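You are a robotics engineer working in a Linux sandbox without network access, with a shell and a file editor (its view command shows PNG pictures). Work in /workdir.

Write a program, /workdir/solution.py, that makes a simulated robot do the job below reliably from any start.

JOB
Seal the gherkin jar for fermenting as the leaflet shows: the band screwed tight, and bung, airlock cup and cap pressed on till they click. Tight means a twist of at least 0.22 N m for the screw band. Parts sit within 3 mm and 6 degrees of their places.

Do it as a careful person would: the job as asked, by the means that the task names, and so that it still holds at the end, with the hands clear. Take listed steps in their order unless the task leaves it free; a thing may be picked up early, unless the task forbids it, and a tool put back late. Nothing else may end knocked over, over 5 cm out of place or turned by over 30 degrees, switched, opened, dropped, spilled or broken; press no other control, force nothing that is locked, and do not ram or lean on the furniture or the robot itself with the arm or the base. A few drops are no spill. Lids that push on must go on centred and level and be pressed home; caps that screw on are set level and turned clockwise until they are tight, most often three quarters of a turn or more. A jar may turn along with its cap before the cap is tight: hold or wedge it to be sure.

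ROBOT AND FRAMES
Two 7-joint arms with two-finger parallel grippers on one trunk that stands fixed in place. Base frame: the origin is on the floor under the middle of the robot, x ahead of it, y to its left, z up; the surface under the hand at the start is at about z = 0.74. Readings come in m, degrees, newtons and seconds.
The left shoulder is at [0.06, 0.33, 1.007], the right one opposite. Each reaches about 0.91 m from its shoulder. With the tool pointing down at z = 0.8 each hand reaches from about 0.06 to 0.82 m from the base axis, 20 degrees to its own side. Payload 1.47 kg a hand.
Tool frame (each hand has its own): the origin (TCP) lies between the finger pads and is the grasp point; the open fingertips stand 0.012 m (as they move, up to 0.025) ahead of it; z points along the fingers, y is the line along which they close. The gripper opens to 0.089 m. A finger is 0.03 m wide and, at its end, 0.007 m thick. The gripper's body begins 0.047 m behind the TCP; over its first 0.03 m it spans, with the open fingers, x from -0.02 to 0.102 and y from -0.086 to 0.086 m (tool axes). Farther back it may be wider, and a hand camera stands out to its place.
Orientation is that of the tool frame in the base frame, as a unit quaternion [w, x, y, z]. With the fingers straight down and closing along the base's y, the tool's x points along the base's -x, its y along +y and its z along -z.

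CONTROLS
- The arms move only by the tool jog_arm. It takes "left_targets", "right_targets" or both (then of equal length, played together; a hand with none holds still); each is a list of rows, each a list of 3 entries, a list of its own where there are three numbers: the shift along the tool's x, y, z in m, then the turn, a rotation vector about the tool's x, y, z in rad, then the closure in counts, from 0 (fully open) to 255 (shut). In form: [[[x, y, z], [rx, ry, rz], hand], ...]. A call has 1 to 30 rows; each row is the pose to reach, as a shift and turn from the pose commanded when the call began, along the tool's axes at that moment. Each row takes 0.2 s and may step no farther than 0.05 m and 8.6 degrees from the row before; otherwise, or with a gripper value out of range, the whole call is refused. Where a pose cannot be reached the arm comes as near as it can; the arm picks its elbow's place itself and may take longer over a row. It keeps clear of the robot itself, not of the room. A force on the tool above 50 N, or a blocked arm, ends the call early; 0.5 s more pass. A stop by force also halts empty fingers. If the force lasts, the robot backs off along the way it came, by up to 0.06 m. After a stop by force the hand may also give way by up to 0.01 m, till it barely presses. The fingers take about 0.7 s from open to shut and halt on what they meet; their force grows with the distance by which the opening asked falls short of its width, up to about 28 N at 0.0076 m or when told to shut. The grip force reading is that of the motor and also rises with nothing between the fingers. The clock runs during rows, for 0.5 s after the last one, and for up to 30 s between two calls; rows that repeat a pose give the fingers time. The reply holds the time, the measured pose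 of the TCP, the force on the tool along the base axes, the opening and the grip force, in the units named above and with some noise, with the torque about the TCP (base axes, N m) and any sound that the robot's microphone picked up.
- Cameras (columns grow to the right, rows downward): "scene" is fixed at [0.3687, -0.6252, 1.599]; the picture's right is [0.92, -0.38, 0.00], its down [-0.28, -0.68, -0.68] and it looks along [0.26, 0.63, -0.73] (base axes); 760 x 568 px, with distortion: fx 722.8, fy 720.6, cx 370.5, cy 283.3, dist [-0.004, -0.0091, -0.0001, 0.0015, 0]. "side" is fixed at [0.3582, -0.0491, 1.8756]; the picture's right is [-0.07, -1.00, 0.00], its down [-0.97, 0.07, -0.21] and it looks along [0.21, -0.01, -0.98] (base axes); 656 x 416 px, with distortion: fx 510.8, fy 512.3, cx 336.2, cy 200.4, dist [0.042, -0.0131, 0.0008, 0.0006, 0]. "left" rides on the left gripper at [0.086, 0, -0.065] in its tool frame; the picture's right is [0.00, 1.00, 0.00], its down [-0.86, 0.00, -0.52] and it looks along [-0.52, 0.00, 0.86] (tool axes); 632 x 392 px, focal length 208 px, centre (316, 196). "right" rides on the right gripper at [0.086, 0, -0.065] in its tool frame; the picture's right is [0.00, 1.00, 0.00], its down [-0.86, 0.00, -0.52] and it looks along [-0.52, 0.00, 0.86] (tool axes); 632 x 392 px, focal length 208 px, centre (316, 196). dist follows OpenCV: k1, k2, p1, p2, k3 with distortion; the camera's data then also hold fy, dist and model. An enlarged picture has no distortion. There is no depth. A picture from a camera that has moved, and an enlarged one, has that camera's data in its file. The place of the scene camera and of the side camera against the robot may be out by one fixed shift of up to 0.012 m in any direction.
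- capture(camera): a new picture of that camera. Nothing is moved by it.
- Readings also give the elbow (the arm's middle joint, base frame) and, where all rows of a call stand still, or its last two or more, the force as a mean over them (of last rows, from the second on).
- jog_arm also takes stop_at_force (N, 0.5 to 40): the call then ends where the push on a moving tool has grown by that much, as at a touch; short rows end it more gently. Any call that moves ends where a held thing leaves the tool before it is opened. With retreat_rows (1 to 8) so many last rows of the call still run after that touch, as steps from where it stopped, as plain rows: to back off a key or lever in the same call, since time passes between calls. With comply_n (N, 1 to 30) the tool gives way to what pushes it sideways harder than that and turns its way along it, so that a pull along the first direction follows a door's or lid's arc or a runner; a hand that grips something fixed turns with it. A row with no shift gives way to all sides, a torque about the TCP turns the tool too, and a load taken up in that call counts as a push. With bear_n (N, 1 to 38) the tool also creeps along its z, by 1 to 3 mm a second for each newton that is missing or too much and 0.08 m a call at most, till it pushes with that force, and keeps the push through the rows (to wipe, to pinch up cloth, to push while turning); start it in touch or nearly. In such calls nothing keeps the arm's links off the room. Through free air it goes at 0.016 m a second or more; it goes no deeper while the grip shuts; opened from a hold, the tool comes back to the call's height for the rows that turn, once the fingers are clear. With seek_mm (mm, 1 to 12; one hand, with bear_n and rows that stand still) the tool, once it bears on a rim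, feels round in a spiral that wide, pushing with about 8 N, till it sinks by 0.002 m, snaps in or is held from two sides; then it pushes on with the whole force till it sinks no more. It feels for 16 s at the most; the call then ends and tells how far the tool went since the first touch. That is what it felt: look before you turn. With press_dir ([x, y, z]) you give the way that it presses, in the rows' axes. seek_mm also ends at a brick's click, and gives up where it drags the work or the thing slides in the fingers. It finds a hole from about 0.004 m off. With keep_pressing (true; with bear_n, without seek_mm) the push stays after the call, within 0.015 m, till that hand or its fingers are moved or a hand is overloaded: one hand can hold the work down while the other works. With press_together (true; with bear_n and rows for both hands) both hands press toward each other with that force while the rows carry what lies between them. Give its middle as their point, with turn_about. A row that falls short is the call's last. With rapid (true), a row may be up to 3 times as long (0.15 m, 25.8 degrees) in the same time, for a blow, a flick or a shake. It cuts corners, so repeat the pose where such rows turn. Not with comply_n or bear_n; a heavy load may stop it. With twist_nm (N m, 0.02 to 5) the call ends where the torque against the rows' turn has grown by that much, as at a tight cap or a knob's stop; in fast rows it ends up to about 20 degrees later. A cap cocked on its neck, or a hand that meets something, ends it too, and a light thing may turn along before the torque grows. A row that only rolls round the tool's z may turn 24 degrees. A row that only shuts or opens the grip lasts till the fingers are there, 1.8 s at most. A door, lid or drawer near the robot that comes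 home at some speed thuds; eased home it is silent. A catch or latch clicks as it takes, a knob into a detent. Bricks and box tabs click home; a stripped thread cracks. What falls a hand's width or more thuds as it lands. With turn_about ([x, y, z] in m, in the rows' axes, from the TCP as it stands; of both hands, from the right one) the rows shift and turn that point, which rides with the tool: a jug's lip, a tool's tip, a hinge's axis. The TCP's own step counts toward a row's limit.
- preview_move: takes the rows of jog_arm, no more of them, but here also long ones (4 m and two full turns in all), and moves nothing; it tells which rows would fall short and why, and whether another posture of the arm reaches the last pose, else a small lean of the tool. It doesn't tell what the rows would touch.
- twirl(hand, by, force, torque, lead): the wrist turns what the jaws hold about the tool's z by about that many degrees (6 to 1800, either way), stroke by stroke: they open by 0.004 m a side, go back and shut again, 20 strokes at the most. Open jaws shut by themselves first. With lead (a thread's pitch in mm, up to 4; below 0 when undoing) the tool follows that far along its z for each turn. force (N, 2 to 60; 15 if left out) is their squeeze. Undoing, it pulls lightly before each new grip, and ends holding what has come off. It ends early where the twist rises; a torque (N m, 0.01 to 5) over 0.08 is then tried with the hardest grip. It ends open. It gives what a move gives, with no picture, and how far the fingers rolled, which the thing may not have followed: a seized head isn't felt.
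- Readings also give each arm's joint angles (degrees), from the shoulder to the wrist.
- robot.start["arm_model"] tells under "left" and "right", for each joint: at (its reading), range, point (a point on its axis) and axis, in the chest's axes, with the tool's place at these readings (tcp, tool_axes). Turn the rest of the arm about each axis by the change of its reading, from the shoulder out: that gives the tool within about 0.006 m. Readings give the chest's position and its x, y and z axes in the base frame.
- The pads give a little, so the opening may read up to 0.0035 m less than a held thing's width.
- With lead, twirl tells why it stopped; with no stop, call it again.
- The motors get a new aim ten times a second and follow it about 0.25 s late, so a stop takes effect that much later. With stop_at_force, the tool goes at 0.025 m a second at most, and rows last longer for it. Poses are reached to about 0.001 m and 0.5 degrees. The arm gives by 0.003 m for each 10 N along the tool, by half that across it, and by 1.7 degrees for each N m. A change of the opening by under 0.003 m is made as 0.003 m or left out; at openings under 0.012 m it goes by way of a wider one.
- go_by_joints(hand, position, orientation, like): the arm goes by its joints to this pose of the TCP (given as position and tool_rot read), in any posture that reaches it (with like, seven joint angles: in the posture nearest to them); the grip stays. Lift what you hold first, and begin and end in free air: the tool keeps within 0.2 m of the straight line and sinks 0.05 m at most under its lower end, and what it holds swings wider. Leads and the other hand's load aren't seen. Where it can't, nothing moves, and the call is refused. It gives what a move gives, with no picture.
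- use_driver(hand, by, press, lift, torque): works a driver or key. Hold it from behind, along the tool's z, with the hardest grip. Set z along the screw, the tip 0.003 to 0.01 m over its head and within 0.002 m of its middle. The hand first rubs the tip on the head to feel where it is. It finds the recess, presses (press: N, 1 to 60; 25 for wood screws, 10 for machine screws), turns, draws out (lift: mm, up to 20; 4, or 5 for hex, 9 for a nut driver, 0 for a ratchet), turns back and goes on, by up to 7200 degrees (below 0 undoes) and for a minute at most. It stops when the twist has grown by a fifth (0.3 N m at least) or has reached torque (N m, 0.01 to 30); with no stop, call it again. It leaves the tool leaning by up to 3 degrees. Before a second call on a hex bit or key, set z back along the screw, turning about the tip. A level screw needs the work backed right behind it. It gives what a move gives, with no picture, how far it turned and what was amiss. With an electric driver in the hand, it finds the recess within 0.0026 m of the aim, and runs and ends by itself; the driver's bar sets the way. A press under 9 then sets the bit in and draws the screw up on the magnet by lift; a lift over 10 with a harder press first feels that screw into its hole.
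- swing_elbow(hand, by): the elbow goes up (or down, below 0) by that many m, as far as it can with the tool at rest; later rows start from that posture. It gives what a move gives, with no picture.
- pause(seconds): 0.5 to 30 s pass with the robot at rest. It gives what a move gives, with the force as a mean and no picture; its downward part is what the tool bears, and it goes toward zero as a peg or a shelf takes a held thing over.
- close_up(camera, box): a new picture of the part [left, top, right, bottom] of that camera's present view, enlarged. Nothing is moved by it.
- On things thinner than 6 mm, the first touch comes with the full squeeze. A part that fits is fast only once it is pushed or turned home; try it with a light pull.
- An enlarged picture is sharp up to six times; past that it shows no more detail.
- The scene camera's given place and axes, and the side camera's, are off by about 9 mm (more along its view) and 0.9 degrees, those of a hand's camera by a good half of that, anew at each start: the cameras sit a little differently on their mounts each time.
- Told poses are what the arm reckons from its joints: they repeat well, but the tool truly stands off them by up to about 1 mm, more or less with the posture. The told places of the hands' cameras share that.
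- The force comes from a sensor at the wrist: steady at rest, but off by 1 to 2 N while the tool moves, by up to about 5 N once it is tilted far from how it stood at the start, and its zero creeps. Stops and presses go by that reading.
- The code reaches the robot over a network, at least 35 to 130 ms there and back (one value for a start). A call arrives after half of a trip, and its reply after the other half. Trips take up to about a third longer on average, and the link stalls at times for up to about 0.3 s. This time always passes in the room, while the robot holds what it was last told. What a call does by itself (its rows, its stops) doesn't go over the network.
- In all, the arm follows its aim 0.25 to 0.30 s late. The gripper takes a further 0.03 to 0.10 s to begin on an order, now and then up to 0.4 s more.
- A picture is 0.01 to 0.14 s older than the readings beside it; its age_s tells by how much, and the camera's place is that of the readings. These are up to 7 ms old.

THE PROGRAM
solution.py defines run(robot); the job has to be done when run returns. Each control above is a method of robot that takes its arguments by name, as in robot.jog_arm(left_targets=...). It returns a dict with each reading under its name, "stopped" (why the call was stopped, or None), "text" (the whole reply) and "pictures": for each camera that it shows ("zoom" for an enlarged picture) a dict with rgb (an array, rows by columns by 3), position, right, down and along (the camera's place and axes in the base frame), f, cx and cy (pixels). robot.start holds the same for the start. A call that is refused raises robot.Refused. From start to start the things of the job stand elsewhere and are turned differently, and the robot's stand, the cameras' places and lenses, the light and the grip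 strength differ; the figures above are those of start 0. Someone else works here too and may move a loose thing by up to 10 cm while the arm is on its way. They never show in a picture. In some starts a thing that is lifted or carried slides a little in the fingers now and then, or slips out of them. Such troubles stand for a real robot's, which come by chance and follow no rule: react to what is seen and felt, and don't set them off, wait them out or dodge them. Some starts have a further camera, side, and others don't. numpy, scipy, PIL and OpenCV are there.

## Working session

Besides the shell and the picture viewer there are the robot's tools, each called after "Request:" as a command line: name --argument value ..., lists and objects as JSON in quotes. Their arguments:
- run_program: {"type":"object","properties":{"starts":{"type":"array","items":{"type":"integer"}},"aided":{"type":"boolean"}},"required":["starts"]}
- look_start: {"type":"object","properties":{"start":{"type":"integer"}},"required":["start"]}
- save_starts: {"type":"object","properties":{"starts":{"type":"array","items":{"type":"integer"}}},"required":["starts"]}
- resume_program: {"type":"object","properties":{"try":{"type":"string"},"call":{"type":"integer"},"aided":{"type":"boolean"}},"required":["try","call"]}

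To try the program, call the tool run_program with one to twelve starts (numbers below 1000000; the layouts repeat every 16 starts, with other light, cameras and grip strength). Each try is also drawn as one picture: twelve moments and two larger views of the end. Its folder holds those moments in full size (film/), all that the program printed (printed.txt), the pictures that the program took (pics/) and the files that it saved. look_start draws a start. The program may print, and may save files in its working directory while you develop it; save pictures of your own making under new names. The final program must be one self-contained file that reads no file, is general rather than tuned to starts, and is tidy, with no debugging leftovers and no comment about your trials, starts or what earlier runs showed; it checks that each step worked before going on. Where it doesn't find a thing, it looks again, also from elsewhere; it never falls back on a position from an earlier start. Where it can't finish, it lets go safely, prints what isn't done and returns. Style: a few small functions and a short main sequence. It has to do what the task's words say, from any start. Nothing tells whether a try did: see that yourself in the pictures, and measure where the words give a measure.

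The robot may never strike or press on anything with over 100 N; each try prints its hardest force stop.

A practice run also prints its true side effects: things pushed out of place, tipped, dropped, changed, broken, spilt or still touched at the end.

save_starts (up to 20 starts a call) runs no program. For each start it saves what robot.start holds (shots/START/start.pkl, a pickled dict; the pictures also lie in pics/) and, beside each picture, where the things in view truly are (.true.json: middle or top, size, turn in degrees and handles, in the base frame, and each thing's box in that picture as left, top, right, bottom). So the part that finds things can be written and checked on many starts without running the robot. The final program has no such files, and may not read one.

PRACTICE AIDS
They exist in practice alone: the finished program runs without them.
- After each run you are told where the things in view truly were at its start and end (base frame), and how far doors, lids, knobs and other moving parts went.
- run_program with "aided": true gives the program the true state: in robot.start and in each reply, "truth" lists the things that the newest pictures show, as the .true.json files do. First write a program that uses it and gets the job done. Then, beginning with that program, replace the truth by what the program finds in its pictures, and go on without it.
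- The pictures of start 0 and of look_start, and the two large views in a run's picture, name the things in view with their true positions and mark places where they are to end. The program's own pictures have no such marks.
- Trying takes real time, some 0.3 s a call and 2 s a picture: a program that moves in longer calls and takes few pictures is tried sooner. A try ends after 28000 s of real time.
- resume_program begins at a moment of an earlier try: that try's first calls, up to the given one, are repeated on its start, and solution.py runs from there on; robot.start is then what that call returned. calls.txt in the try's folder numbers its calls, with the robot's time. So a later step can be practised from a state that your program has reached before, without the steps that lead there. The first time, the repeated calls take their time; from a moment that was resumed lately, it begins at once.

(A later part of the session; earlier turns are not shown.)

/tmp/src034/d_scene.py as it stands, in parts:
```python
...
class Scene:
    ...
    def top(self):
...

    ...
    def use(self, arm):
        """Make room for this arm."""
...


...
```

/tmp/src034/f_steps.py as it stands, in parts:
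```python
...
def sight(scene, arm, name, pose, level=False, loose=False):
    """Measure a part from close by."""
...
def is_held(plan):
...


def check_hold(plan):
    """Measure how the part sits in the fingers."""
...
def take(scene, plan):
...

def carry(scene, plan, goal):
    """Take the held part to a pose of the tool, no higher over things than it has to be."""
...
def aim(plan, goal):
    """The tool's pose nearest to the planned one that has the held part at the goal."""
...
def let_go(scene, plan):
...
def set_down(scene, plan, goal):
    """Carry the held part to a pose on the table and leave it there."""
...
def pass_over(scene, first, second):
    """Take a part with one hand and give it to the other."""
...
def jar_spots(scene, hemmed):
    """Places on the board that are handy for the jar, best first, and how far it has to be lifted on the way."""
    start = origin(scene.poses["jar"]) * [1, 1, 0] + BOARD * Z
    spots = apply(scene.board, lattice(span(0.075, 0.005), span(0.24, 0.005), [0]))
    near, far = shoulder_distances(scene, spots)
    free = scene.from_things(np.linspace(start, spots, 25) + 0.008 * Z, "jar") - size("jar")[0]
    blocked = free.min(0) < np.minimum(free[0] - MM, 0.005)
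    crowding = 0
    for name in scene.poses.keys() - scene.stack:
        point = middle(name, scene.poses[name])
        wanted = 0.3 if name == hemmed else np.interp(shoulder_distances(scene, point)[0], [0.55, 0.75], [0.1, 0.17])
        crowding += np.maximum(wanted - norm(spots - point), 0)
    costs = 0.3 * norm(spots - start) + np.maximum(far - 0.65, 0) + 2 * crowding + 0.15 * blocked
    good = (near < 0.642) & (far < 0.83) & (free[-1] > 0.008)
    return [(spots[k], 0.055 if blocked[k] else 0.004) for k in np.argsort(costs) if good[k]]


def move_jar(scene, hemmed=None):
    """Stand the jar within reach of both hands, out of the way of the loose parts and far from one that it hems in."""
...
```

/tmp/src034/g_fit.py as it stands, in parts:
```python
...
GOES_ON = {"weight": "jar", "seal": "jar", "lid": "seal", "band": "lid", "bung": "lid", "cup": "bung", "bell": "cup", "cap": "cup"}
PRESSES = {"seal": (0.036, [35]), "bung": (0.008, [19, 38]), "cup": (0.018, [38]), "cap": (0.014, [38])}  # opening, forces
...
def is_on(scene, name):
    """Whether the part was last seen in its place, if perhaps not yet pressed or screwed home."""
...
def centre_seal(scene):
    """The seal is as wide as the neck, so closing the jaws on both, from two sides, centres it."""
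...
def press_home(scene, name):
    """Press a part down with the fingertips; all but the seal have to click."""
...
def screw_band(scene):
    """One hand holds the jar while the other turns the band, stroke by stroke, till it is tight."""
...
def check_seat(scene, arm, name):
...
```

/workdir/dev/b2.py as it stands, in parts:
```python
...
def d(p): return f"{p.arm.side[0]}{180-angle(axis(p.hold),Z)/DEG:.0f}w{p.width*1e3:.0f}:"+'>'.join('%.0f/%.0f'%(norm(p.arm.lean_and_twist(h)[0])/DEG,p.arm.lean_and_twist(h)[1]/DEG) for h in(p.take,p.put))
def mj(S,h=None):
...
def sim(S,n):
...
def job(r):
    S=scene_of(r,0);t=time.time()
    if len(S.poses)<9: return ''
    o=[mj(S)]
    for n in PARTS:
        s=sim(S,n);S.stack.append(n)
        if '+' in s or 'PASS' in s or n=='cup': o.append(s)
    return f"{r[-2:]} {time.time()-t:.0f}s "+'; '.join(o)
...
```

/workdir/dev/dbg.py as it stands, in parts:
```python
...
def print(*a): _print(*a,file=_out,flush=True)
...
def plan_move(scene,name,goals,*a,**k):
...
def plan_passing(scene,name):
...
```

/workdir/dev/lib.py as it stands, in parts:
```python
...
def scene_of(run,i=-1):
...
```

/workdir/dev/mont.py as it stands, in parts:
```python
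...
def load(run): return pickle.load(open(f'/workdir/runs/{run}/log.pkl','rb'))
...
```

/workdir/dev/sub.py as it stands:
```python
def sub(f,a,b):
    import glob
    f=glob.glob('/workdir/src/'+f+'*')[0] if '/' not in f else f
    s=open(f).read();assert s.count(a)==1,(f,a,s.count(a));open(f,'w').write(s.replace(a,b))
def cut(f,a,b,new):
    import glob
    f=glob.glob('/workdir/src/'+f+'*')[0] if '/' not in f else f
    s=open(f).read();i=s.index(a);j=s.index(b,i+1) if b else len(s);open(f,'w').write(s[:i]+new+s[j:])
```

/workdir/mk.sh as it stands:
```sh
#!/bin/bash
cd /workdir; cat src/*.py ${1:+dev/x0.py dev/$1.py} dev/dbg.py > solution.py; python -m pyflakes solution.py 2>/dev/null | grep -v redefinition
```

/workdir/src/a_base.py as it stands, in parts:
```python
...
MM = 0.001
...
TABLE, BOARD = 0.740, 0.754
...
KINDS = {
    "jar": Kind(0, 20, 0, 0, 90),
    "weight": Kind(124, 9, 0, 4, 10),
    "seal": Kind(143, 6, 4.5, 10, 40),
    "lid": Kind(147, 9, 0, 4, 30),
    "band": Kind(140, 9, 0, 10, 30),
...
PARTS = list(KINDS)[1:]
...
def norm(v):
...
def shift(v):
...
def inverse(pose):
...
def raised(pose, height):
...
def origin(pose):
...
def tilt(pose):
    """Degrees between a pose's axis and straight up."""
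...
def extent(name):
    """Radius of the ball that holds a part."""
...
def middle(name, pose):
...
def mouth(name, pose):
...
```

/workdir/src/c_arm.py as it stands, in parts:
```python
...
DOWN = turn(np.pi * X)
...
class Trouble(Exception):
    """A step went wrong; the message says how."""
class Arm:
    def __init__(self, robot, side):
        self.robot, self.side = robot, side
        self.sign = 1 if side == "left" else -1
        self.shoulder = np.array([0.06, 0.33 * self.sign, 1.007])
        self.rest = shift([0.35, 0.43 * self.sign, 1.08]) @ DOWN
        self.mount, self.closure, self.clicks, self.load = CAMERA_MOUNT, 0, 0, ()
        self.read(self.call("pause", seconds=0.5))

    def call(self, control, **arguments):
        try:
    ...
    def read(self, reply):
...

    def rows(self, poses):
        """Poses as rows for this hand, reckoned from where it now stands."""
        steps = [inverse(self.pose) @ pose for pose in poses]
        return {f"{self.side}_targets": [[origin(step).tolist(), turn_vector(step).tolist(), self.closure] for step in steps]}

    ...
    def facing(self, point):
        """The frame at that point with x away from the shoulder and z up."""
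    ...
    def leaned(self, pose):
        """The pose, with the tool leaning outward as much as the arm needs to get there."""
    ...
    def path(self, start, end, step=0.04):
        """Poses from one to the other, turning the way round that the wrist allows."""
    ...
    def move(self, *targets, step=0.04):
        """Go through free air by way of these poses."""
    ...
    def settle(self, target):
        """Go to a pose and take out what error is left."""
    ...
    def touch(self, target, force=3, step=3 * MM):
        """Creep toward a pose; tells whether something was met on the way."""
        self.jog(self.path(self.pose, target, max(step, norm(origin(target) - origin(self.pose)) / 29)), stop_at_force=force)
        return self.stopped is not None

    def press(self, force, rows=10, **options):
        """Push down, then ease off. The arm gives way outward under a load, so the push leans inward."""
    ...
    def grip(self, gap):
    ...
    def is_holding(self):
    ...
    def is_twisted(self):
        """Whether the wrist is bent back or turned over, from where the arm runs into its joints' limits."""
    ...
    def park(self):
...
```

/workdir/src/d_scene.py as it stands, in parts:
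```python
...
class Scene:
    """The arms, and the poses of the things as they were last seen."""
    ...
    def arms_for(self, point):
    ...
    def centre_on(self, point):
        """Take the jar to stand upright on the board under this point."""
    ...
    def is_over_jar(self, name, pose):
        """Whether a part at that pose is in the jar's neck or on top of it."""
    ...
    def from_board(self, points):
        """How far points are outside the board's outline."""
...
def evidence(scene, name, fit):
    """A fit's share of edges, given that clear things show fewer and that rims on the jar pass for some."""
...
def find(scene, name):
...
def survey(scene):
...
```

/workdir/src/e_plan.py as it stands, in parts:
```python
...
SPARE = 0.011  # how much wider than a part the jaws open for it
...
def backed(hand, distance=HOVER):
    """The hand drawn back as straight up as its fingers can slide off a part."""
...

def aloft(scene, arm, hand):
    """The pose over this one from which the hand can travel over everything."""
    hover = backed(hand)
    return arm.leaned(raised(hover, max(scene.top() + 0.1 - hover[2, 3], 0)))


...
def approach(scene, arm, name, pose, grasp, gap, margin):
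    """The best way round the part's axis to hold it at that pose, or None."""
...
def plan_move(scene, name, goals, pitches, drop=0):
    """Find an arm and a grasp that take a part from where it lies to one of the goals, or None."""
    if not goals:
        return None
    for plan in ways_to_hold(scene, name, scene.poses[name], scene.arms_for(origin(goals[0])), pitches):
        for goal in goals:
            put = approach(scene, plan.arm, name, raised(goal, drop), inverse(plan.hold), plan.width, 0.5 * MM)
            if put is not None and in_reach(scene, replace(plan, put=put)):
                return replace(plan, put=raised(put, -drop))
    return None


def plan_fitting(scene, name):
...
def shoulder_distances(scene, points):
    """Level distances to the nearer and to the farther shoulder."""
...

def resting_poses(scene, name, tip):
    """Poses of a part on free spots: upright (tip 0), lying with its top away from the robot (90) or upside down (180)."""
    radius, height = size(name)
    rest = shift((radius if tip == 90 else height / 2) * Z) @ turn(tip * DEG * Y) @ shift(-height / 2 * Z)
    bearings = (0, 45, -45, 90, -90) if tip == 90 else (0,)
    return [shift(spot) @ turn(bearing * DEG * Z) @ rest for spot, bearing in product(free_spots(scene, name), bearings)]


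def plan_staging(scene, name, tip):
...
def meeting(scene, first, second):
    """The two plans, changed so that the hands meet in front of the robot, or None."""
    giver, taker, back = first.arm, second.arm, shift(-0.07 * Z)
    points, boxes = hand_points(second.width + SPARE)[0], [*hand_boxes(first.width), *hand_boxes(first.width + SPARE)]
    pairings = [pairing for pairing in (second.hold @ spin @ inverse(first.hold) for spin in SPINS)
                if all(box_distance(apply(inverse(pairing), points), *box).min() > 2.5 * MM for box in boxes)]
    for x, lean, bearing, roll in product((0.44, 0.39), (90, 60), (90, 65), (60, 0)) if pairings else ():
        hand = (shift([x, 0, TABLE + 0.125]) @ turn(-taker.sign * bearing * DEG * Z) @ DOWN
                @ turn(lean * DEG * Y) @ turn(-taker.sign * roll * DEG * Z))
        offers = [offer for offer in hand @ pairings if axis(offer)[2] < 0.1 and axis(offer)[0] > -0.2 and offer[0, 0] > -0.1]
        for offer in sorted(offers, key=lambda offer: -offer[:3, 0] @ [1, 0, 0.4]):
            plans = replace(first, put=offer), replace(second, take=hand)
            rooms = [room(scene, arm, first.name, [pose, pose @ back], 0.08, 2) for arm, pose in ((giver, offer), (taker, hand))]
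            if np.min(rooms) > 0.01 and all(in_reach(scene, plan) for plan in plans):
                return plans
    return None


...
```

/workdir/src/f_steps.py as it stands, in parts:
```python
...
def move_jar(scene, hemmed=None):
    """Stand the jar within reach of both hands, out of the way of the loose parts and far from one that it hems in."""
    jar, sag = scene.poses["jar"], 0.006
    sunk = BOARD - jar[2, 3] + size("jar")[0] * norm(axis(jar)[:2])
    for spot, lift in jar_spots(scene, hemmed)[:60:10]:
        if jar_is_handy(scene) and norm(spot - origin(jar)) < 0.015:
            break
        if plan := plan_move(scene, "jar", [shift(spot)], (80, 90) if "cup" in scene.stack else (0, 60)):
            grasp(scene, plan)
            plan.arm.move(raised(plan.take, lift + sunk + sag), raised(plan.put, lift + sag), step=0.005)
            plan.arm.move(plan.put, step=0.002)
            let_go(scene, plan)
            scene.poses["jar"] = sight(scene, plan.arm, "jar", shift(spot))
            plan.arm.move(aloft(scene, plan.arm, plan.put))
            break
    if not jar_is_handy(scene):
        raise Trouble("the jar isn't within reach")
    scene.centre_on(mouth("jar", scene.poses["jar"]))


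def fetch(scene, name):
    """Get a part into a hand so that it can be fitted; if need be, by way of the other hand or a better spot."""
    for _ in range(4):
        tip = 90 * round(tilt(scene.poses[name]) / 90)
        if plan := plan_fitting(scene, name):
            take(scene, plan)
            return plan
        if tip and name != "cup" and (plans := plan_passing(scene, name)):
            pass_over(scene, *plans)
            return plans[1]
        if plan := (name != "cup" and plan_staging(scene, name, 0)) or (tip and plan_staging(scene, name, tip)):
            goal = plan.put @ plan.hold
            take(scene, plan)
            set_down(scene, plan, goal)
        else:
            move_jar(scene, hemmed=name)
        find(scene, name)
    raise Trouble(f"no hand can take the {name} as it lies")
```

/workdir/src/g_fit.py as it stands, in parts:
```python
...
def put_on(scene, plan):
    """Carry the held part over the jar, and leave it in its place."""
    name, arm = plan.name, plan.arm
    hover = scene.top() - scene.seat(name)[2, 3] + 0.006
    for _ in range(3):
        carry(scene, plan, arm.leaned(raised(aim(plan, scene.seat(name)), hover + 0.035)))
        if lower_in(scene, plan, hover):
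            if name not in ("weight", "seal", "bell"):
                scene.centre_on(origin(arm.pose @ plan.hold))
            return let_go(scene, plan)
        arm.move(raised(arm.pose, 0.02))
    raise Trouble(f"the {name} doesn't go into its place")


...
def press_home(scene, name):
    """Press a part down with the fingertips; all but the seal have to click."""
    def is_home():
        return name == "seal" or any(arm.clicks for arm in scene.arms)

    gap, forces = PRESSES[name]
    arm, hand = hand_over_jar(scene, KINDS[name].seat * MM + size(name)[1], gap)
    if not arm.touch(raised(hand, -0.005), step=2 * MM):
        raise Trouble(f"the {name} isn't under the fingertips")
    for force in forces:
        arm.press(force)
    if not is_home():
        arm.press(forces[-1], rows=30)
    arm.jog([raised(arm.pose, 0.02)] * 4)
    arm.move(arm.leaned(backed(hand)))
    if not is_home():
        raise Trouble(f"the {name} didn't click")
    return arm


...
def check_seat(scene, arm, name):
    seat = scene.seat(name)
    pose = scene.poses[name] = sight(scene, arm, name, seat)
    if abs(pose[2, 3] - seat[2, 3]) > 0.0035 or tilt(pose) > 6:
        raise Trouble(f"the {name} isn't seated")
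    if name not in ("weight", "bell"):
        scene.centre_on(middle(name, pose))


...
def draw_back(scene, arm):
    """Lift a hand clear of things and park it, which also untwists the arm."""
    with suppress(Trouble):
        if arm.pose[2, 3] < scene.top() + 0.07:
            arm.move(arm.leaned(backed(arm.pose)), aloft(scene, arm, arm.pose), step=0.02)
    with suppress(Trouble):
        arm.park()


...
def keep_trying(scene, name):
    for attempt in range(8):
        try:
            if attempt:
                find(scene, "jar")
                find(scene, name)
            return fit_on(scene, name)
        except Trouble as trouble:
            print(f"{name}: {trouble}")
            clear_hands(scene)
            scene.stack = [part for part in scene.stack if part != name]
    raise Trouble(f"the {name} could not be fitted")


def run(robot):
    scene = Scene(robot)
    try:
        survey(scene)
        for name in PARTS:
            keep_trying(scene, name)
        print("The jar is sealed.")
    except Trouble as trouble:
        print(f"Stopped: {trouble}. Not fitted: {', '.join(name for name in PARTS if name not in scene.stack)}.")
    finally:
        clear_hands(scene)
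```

```bash
cd /workdir/dev; cat > /tmp/ed.py <<'E'
from sub import *
sub('c','''        self.read(self.call("pause", seconds=0.5))

''','''        self.update()

''')
sub('c','''    def rows(self, poses):
''','''    def update(self):
        self.read(self.call("pause", seconds=0.5))

    def rows(self, poses):
''')
sub('c','''/ 29)), stop_at_force=force)
''','''/ 29)), stop_at_force=force)
        if self.load and not self.is_holding():
            raise Trouble(f"the {self.side} hand lost what it held")
''')
sub('e','''def aloft(scene, arm, hand):''','''def aloft(scene, arm, hand, over=0.1):''')
sub('e','''scene.top() + 0.1 - hover''','''scene.top() + over - hover''')
sub('e','''                return replace(plan, put=raised(put, -drop))
''','''                scene.tries[name, plan.arm, plan.pitch] += 1
                return replace(plan, put=raised(put, -drop))
''')
sub('e','''                    return plans
    return None
''','''                    scene.tries.update((name, plan.arm, plan.pitch) for plan in plans)
                    return plans
    return None
''')
cut('e','def resting_poses','    """Poses','''def tipped(pose):
    """Whether a part is rather upright (0), on its side (90) or upside down (180)."""
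    return 90 * round(tilt(pose) / 90)


def resting_tips(scene, name):
    """The ways to set a part down, the best first."""
    return [90] if name == "cup" else sorted({0, tipped(scene.poses[name])})


def resting_poses(scene, name, tip):
''')
sub('e','''on free spots: upright (tip 0), lying with its top away from the robot (90) or upside down (180)."""''','''on free spots, tipped away from the robot by that many degrees."""')
cut('e','def plan_staging','def meeting','''def plan_staging(scene, name):
    """A plan that takes a part to a free spot, or None."""
    plans = (plan_move(scene, name, resting_poses(scene, name, tip), (tip, tip - 70, tip + 70)) for tip in resting_tips(scene, name))
    return next(filter(None, plans), None)


''')
# steps
sub('f','''where it should be")
    return fit.pose
''','''where it should be")
    return fit
''')
sub('f','level=tilt(pose) < 2, loose=True)','level=tilt(pose) < 2, loose=True).pose')
cut('f','def is_held','def check_hold','')
sub('f','if not is_held(plan):','if not arm.is_holding():')
sub('f','''    arm, way, levels = plan.arm, plan.arm.path(plan.arm.pose, goal, 0.02), np.arange(0.78, 1.2, 0.01)
''','''    arm = plan.arm
    if arm.is_twisted():
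        arm.move(aloft(scene, arm, arm.pose, over=0.15))
        with suppress(Trouble):
            arm.home()
    way, levels = arm.path(arm.pose, goal, 0.02), np.arange(0.78, 1.2, 0.01)
''')
cut('f','def set_down','def pass_over','''def set_down(scene, plan, goal, doubt=0):
    """Carry the held part to a pose on the table and leave it there. It may hang higher or lower by `doubt`."""
    arm = plan.arm
    carry(scene, plan, raised(aim(plan, goal), 0.03 + doubt))
    with suppress(Trouble):
        check_hold(plan)
    hand = aim(plan, goal)
    arm.move(raised(hand, 0.025 + doubt))
    arm.touch(raised(hand, -0.004 - doubt), step=MM)
    let_go(scene, plan)
    arm.move(aloft(scene, arm, hand))


''')
cut('f','def jar_is_handy','def jar_spots','''def jar_stands(scene):
    return tilt(scene.poses["jar"]) < 6 and scene.from_board(origin(scene.poses["jar"])) < -0.02


def jar_is_handy(scene):
    near, far = shoulder_distances(scene, origin(scene.poses["jar"]))
    return jar_stands(scene) and near < 0.652 and far < 0.85


''')
sub('f','''    for spot, lift in jar_spots(scene, hemmed)[:60:10]:
        if jar_is_handy(scene) and norm(spot - origin(jar)) < 0.015:
''','''    laden = any(scene.is_over_jar(name, scene.poses[name]) for name in scene.poses.keys() - scene.stack)
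    for spot, lift in jar_spots(scene, hemmed)[:60:10]:
        if laden or jar_is_handy(scene) and norm(spot - origin(jar)) < 0.015:
''')
sub('f','"jar", shift(spot))\n','"jar", shift(spot)).pose\n')
sub('f','''    if not jar_is_handy(scene):
        raise Trouble("the jar isn't within reach")
''','''    if not jar_stands(scene):
        raise Trouble("the jar doesn't stand upright on the board")
''')
cut('f','def fetch',None,'''def stage(scene, name):
    """Move a part to a spot where it is easier to take; tells whether that could be done."""
    if plan := plan_staging(scene, name):
        goal = plan.put @ plan.hold
        take(scene, plan)
        set_down(scene, plan, goal)
    return plan is not None


''')
cut('g','PRESSES = ','def is_on','''PRESSES = {  # the opening of the jaws that press a part, and the forces
    "seal": (0.036, [35]), "lid": (0.012, [20]), "bung": (0.008, [19, 38]), "cup": (0.018, [38]), "cap": (0.014, [38]),
}
CLICKING, LOOSE = ("bung", "cup", "cap"), ("weight", "seal", "bell")
TIGHT = 0.33


def over_stack(scene, plan, height):
    """The tool's pose that has the part over its seat, and that high over all that is on the jar."""
    seat = scene.seat(plan.name)
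    return raised(aim(plan, seat), scene.top() - seat[2, 3] + height)


def measure_stack(scene, plan):
    """Measure the jar's place by what a part goes on, with the hand as it is when it brings that part."""
    arm, base = plan.arm, GOES_ON[plan.name]
    scene.use(arm)
    arm.move(arm.leaned(over_stack(scene, plan, 0.04)))
    scene.centre_on(mouth(base, sight(scene, arm, base, scene.seat(base), level=base != "cup").pose))


def look_ahead(scene, plan):
    """Measure the jar with the empty hand, so that the part needn't be held up meanwhile."""
    arm = plan.arm
    scene.use(arm)
    arm.move(aloft(scene, arm, plan.put))
    arm.grip(plan.width + SPARE)
    measure_stack(scene, plan)
    arm.move(aloft(scene, arm, plan.put))
    if arm.is_twisted():
        arm.park()


def fetch(scene, name):
    """Get a part into a hand so that it can be fitted; if need be, by way of the other hand or a better spot."""
    staged = False
    for _ in range(4):
        if plan := plan_fitting(scene, name):
            look_ahead(scene, plan)
            take(scene, plan)
            return plan
        if tipped(scene.poses[name]) and name != "cup" and (plans := plan_passing(scene, name)):
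            look_ahead(scene, plans[1])
            pass_over(scene, *plans)
            return plans[1]
        staged = not staged and stage(scene, name)
        if not staged:
            move_jar(scene, hemmed=name)
        find(scene, name)
    raise Trouble(f"no hand can take the {name} as it lies")


def lower_in(scene, plan):
    """Lower the held part into its place; tells whether it went in."""
    name, arm, kind = plan.name, plan.arm, KINDS[plan.name]
    check_hold(plan)
    home = aim(plan, scene.seat(name))
    arm.settle(over_stack(scene, plan, 0.006))
    met = arm.touch(raised(home, -3 * MM), force=2, step=MM)
    for options in ({"rows": 8}, {"rows": 2, "seek_mm": 3}):
        if name not in LOOSE and arm.pose[2, 3] - home[2, 3] > (kind.proud - 1) * MM:
            arm.press(10, **options)
    return met and arm.pose[2, 3] - home[2, 3] < max(kind.proud, kind.drop + 3) * MM


def put_on(scene, plan):
    """Carry the held part over the jar, and leave it in its place."""
    name, arm = plan.name, plan.arm
    carry(scene, plan, over_stack(scene, plan, 0.02))
    for _ in range(3):
        if lower_in(scene, plan):
            if name not in LOOSE:
                scene.centre_on(origin(arm.pose @ plan.hold))
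            return let_go(scene, plan)
        arm.move(raised(arm.pose, 0.03))
        measure_stack(scene, plan)
    raise Trouble(f"the {name} doesn't go into its place")


''')
sub('g','''    """Press a part down with the fingertips; all but the seal have to click."""''','''    """Press a part down with the fingertips, till it clicks if it is one that does."""''')
sub('g','return name == "seal" or any','return name not in CLICKING or any')
sub('g','''didn't click")
    return arm
''','''didn't click")
''')
sub('g','''                return arm
''','''                return
''')
cut('g','def check_seat',None,'''def check_seat(scene, name):
    """Look from close by whether a part sits level and at its height."""
    seat = scene.seat(name)
    arm = scene.arms_for(origin(seat))[0]
    scene.use(arm)
    arm.move(arm.leaned(arm.facing([*seat[:2, 3], scene.top() + 0.065]) @ DOWN))
    fit = sight(scene, arm, name, seat)
    scene.poses[name] = fit.pose
    if evidence(scene, name, fit) < FAIR or abs(fit.pose[2, 3] - seat[2, 3]) > 0.0035 or tilt(fit.pose) > 6:
        raise Trouble(f"the {name} isn't seated")
    if name not in ("weight", "bell"):
        scene.centre_on(middle(name, fit.pose))
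    arm.park()


def fit_on(scene, name):
    if name == PARTS[0] or not jar_is_handy(scene):
        move_jar(scene)
    scene.centre_on(mouth("jar", scene.poses["jar"]))
    if not is_on(scene, name):
        for arm in scene.arms:
            arm.clicks = 0
        put_on(scene, fetch(scene, name))
    scene.stack.append(name)
    if name == "seal":
        centre_seal(scene)
    if name == "band":
        screw_band(scene)
    if name in PRESSES:
        press_home(scene, name)
    check_seat(scene, name)


# ---------------------------------------------------------------- the job

def draw_back(scene, arm):
    """Lift a hand clear of things and park it, which also untwists the arm."""
    with suppress(Trouble):
        if arm.pose[2, 3] < scene.top() + 0.07:
            arm.move(arm.leaned(backed(arm.pose)), aloft(scene, arm, arm.pose), step=0.02)
    with suppress(Trouble):
        arm.park()


def put_away(scene, plan):
    """Set a held part down at the nearest place that the arm manages: a free spot, or where it was taken."""
    name, arm, taken = plan.name, plan.arm, scene.poses[plan.name]
    goals = [goal for tip in resting_tips(scene, name) for goal in resting_poses(scene, name, tip)]
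    goals += [] if scene.is_over_jar(name, taken) else [taken]
    for goal in sorted(goals, key=lambda goal: norm((middle(name, goal) - origin(arm.pose))[:2]).round(2)):
        put = approach(scene, arm, name, goal, inverse(plan.hold), plan.width + SPARE, 0)
        if put is not None and arm.is_holding():
            try:
                set_down(scene, replace(plan, put=put), goal, doubt=extent(name))
            except Trouble:
                draw_back(scene, arm)


def empty_hand(arm):
    """Lower whatever a hand holds till it rests on something, and loosen the fingers."""
    with suppress(Trouble):
        if arm.is_holding():
            arm.touch(raised(arm.pose, TABLE - arm.pose[2, 3]))
    with suppress(Trouble):
        arm.grip(arm.gap + 0.004)
    arm.load = ()


def clear_hands(scene):
    """Draw both hands back; one that still holds a part goes last, and puts it away."""
    carrier = scene.carried and scene.carried.arm
    for arm in sorted(scene.arms, key=lambda arm: arm is carrier):
        arm.update()
        if arm is carrier and arm.is_holding():
            put_away(scene, scene.carried)
        empty_hand(arm)
        draw_back(scene, arm)
    scene.carried = None


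def keep_trying(scene, name):
    for attempt in range(8):
        try:
            if attempt or name not in scene.poses:
                find(scene, "jar")
                find(scene, name)
            return fit_on(scene, name)
        except Trouble as trouble:
            print(f"{name}: {trouble}")
            clear_hands(scene)
            scene.stack = [part for part in scene.stack if part != name]
    raise Trouble(f"the {name} could not be fitted")


def run(robot):
    scene = Scene(robot)
    try:
        survey(scene)
        for name in PARTS:
            keep_trying(scene, name)
        print("The jar is sealed.")
    except Trouble as trouble:
        print(f"Stopped: {trouble}. Not fitted: {', '.join(name for name in PARTS if name not in scene.stack)}.")
    finally:
        clear_hands(scene)
''')
sub('g','''    arm, base = plan.arm, GOES_ON[plan.name]
    scene.use(arm)
''','''    arm, base = plan.arm, GOES_ON[plan.name]
''')
sub('/workdir/dev/dbg.py',"s.force.round(1)","np.round(s.reply[s.side+'_wrist_force'],1)")
sub('/workdir/dev/lib.py',"finger_gap=.089)","finger_gap=.089,gripper_force=0,**{'joint angles':[0,-25,0,125,0,80,0]})")
cut('/workdir/dev/b2.py','def sim','def job','''def sim(S,n):
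    s=n+' ';st=False
    for _ in range(5):
        if p:=plan_fitting(S,n): return s+d(p)
        if tipped(S.poses[n]) and n!='cup' and (p:=plan_passing(S,n)): return s+'PASS '+' '.join(map(d,p))
        st=not st and (p:=plan_staging(S,n))
        if st: s+=d(p)+' + ';S.poses[n]=p.put@p.hold
        else: s+=mj(S,n)+' + '
    return s+'FAIL'
''')
sub('/workdir/dev/b2.py','[:24:4]','[:60:10]')
sub('/workdir/dev/b2.py',"or n=='cup'","or n in('cup','bell')")
E
PYTHONPATH=. python /tmp/ed.py; cd ..; ./mk.sh; cd dev; python b2.py; python b2.py 034_89
```

```text
  File "/tmp/ed.py", line 51
    sub('f','''where it should be")
                                 ^
SyntaxError: unterminated string literal (detected at line 51)
multiprocessing.pool.RemoteTraceback: 
"""
Traceback (most recent call last):
  File "/workdir/dev/b2.py", line 23, in job
    S=scene_of(r,0);t=time.time()
  File "/workdir/dev/lib.py", line 29, in scene_of
    S=Scene(FakeRobot());S.board,S.leaflet,S.poses,S.stack=d['board'],d['leaflet'],d['poses'],d['stack'];S.use=lambda a:None;return S
  File "/workdir/src/d_scene.py", line 25, in __init__
    self.arms = [Arm(robot, "right"), Arm(robot, "left")]
                 ~~~^^^^^^^^^^^^^^^^
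  File "/workdir/src/c_arm.py", line 26, in __init__
    self.read(self.call("pause", seconds=0.5))
    ~~~~~~~~~^^^^^^^^^^^^^^^^^^^^^^^^^^^^^^^^^
  File "/workdir/src/c_arm.py", line 36, in read
    position, rotation, self.torque, self.gap, self.squeeze, self.joints = (
    ^^^^^^^^^^^^^^^^^^^^^^^^^^^^^^^^^^^^^^^^^^^^^^^^^^^^^^^^^^^^^^^^^^^^
  File "/workdir/src/c_arm.py", line 37, in <genexpr>
    np.array(reply[f"{self.side}_{key}"]) for key in keys)
             ~~~~~^^^^^^^^^^^^^^^^^^^^^^
KeyError: 'right_gripper_force'
"""

The above exception was the direct cause of the following exception:

Traceback (most recent call last):
  File "/workdir/dev/b2.py", line 31, in <module>
    for s in Pool(2).imap(job,sys.argv[1:] or [f'027_{s}' for s in range(48,61) if s!=57]+['025_41','025_42','016_13','016_14']): print(s)
             ~~~~~~~~~~~~^^^^^^^^^^^^^^^^^^^^^^^^^^^^^^^^^^^^^^^^^^^^^^^^^^^^^^^^^^^^^^^^^^^^^^^^^^^^^^^^^^^^^^^^^^^^^^^^^^^^^^^
KeyError: 'right_gripper_force'
multiprocessing.pool.RemoteTraceback: 
"""
Traceback (most recent call last):
  File "/workdir/dev/b2.py", line 23, in job
    S=scene_of(r,0);t=time.time()
  File "/workdir/dev/lib.py", line 29, in scene_of
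    S=Scene(FakeRobot());S.board,S.leaflet,S.poses,S.stack=d['board'],d['leaflet'],d['poses'],d['stack'];S.use=lambda a:None;return S
  File "/workdir/src/d_scene.py", line 25, in __init__
    self.arms = [Arm(robot, "right"), Arm(robot, "left")]
                 ~~~^^^^^^^^^^^^^^^^
  File "/workdir/src/c_arm.py", line 26, in __init__
    self.read(self.call("pause", seconds=0.5))
    ~~~~~~~~~^^^^^^^^^^^^^^^^^^^^^^^^^^^^^^^^^
  File "/workdir/src/c_arm.py", line 36, in read
    position, rotation, self.torque, self.gap, self.squeeze, self.joints = (
    ^^^^^^^^^^^^^^^^^^^^^^^^^^^^^^^^^^^^^^^^^^^^^^^^^^^^^^^^^^^^^^^^^^^^
  File "/workdir/src/c_arm.py", line 37, in <genexpr>
    np.array(reply[f"{self.side}_{key}"]) for key in keys)
             ~~~~~^^^^^^^^^^^^^^^^^^^^^^
KeyError: 'right_gripper_force'
"""

The above exception was the direct cause of the following exception:

Traceback (most recent call last):
  File "/workdir/dev/b2.py", line 31, in <module>
    for s in Pool(2).imap(job,sys.argv[1:] or [f'027_{s}' for s in range(48,61) if s!=57]+['025_41','025_42','016_13','016_14']): print(s)
             ~~~~~~~~~~~~^^^^^^^^^^^^^^^^^^^^^^^^^^^^^^^^^^^^^^^^^^^^^^^^^^^^^^^^^^^^^^^^^^^^^^^^^^^^^^^^^^^^^^^^^^^^^^^^^^^^^^^
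KeyError: 'right_gripper_force'
```

```bash
cd /workdir/dev; python - <<'E'
s=open('/tmp/ed.py').read()
a='by that many degrees."""\')';assert s.count(a)==1
open('/tmp/ed.py','w').write(s.replace(a,'by that many degrees."""\'\'\')'))
E
PYTHONPATH=. python /tmp/ed.py && cd .. && { ./mk.sh; cd dev; python b2.py 2>&1 | tail -20; python b2.py 034_89 2>&1 | tail -3; }
```

```text
48 6s jar l0w57:1/-3>0/-3 7cm 0.004; cup l80w34:22/-44>80/-3; bell r10w22:11/-5>10/4
49 4s jar r0w57:0/-1>0/3 9cm 0.004; cup r70w34:22/-56>70/4; bell r0w22:0/37>0/3
50 5s jar l0w57:0/-4>0/-2 15cm 0.004; cup r80w34:22/123>80/-5; bell r10w22:10/-1>10/-5
51 4s jar l40w57:26/3>40/-4 19cm 0.004; cup r80w34:9/53>80/4; bell r0w22:0/-0>0/3
52 5s jar l0w57:0/-4>0/1 8cm 0.004; cup l100w34:14/20>100/1; bell r0w22:0/40>0/-5
53 4s jar r0w57:1/-4>0/4 4cm 0.004; cup l60w34:30/-112>60/-4; bell r0w22:0/-21>0/4
54 5s jar l0w57:2/-4>0/-1 8cm 0.004; cup r70w34:22/-95>70/-5; bell r10w22:10/-4>10/-5
55 5s jar l0w57:0/-5>0/-5 4cm 0.004; weight r0w14:1/2>0/1 + l0w14:0/-12>0/-5; lid PASS r160w52:17/-2>77/-91 l0w24:90/11>0/-5; cup r60w34:30/111>60/4; bell PASS r180w22:0/2>90/-16 l0w22:90/11>0/-5
56 4s jar l10w57:10/5>10/1 22cm 0.004; cup l100w34:22/15>100/1; bell PASS r180w22:0/-4>90/-16 l0w22:90/11>0/1
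58 6s jar r0w57:0/-1>0/4 17cm 0.055; weight l0w14:1/-2>0/-2 + r0w14:0/-2>0/4; cup l120w34:33/31>30/38 + r70w34:22/-42>70/4; bell r10w22:7/1>10/4
59 4s jar l0w57:0/-2>0/3 10cm 0.004; cup r70w34:22/-103>70/0; bell PASS r120w22:31/-93>41/-119 l0w22:90/11>0/3
60 8s jar r0w57:0/3>0/-4 8cm 0.004; cup r60w34:30/-99>60/-4; bell r90w22:11/98>0/-43 + PASS l110w22:20/36>41/-36 r20w22:90/-11>20/-4
41 7s jar r10w57:10/3>10/-0 7cm 0.004; lid l60w24:35/3>60/-3 + r0w24:0/-3>0/-0; band l40w60:16/1>40/-3 + r0w60:0/-3>0/-0; bung PASS r180w14:0/-5>90/-16 l0w23:90/11>0/1; cup l70w34:22/-112>70/1; bell r10w22:10/-2>10/-0
42 7s jar r0w57:0/-1>0/3 18cm 0.055; weight l0w14:0/-2>0/5 + r0w14:0/-4>0/3; cup l120w34:35/32>30/38 + r70w34:22/-42>70/3; bell r10w22:10/-1>10/3
13 9s jar l0w57:0/-4>0/1 7cm 0.004; cup l40w34:49/35>40/90; bell r20w22:20/-1>20/0
14 4s jar r0w57:0/1>0/3 5cm 0.004; cup r100w34:15/96>100/3; bell r0w22:0/-3>0/3
89 7s jar l10w57:10/-1>10/0 7cm 0.004; lid l60w24:35/3>60/-4 + l0w24:0/-4>0/0; band l40w60:17/1>40/-4 + l0w60:0/-4>0/0; bung PASS r180w14:1/-5>90/-16 l0w23:90/11>0/0; cup l90w34:20/-113>90/0; bell r10w22:11/-2>10/-1
```

```bash
cd /workdir/dev; cat > b4.py <<'E'
from b2 import *
m=pickle.load(open('/workdir/shots/0/start.pkl','rb'))['arm_model']['left'];J=m['joints'] if 'joints' in m else m
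P=np.array([j['point'] for j in J]);print(norm(P[3]-P[1])+norm(P[5]-P[3]))
for y in (0,.1,-.2):
    S=scene_of('034_85',0);S.centre_on([.06+np.sqrt(.652**2-(.33-abs(y))**2),y]);o=[]
    for n in PARTS: S.poses.pop(n)
    for n in PARTS:
        S.poses[n]=np.eye(4);S.poses[n]=resting_poses(S,n,90*(n=='cup'))[0];o.append(sim(S,n));S.stack.append(n)
    print(y,'; '.join(o))
E
python b4.py
```

```text
Traceback (most recent call last):
  File "/workdir/dev/b4.py", line 3, in <module>
    P=np.array([j['point'] for j in J]);print(norm(P[3]-P[1])+norm(P[5]-P[3]))
                ~^^^^^^^^^
TypeError: string indices must be integers, not 'str'
```

```bash
cd /workdir/dev; python - <<'E'
import pickle
print(pickle.load(open('/workdir/shots/0/start.pkl','rb'))['arm_model']['left'])
E
sed -i '2,3d' b4.py; python b4.py
```

```text
{'at': [66.39, -21.21, -36.42, 115.08, -12.53, 82.47, -146.44], 'range': [[-175.0, 175.0], [-116.0, 118.0], [-175.0, 175.0], [-3.0, 181.0], [-175.0, 175.0], [-95.0, 178.0], [-175.0, 175.0]], 'point': [[0.06, 0.33, 0.0], [0.06, 0.33, 0.0], [0.0175, 0.4271, 0.2732], [0.0619, 0.4035, 0.2884], [0.3624, 0.2244, 0.3184], [0.3624, 0.2244, 0.3184], [0.4258, 0.1825, 0.2214]], 'axis': [[0.0, 0.0, -1.0], [0.9163, 0.4005, 0.0], [0.1449, -0.3315, -0.9323], [0.5157, 0.8294, -0.2148], [-0.8263, 0.5477, 0.1315], [0.5526, 0.8335, 0.0002], [0.0002, -0.0004, 1.0]], 'slides': [False, False, False, False, False, False, False], 'tcp': [0.4257, 0.1825, 0.0716], 'tool_axes': [[-1.0, -0.0004, 0.0002], [-0.0004, 1.0, 0.0004], [-0.0002, 0.0004, -1.0]]}
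0 weight r0w14:0/2>0/-0; seal r40w10:40/-1>40/-2; lid r0w24:0/5>0/-0; band r0w60:0/5>0/-0; bung r0w23:0/2>0/-0; cup l60w34:30/19>60/0; bell r10w22:10/2>10/-0; cap r10w40:10/-8>10/-0
0.1 weight l0w14:0/-2>0/1; seal l40w10:40/4>40/-1; lid l0w24:0/-3>0/1; band l0w60:0/-5>0/1; bung l0w23:0/-5>0/1; cup l70w34:20/34>70/1; bell l10w22:10/-4>10/1; cap l10w40:10/-2>10/1
-0.2 weight r0w14:0/-4>0/-2; seal r40w10:40/5>40/-3; lid r0w24:0/3>0/-2; band r0w60:0/-2>0/-2; bung r0w23:0/-3>0/-2; cup r70w34:22/-30>70/-2; bell r10w22:10/2>10/-2; cap r10w40:10/-3>10/-2
```

```bash
cd /workdir; sed -i 's/near < 0.642/near < 0.635/; s/near < 0.652/near < 0.647/' src/f_steps.py; ./mk.sh; cd dev; python b2.py | grep -E 'FAIL|\+' | cut -c1-260
```

```text
55 5s jar l0w57:0/-5>0/-5 4cm 0.004; weight r0w14:1/2>0/1 + l0w14:0/-12>0/-5; lid PASS r160w52:17/-2>77/-91 l0w24:90/11>0/-5; cup r60w34:30/111>60/4; bell PASS r180w22:0/2>90/-16 l0w22:90/11>0/-5
58 10s jar r20w57:20/-1>20/-3 42cm 0.055; weight l10w14:10/-41>10/-2 + l0w14:0/-2>0/2; cup jar l10w57:10/2>10/-3 30cm 0.004 + l120w34:33/31>30/45 + r90w34:20/-34>90/-2; bell r10w22:7/1>10/-2
60 8s jar r0w57:0/3>0/-4 8cm 0.004; cup r60w34:30/-99>60/-4; bell r90w22:11/98>0/-42 + PASS l110w22:20/39>41/-36 r20w22:90/-11>20/-4
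41 6s jar r10w57:10/3>10/0 7cm 0.004; lid l60w24:35/3>60/-4 + r0w24:0/-4>0/0; band l40w60:16/1>40/3 + r0w60:0/5>0/0; bung PASS r180w14:0/-5>90/-16 l0w23:90/11>0/2; cup l70w34:22/-112>70/2; bell r0w22:0/-2>0/0
42 10s jar r20w57:20/-1>20/-3 42cm 0.055; weight l10w14:10/-41>10/5 + l0w14:0/5>0/2; cup jar l10w57:10/3>10/-3 30cm 0.004 + l120w34:35/32>30/34 + r60w34:30/-41>60/-2; bell r10w22:10/-1>10/-2
```

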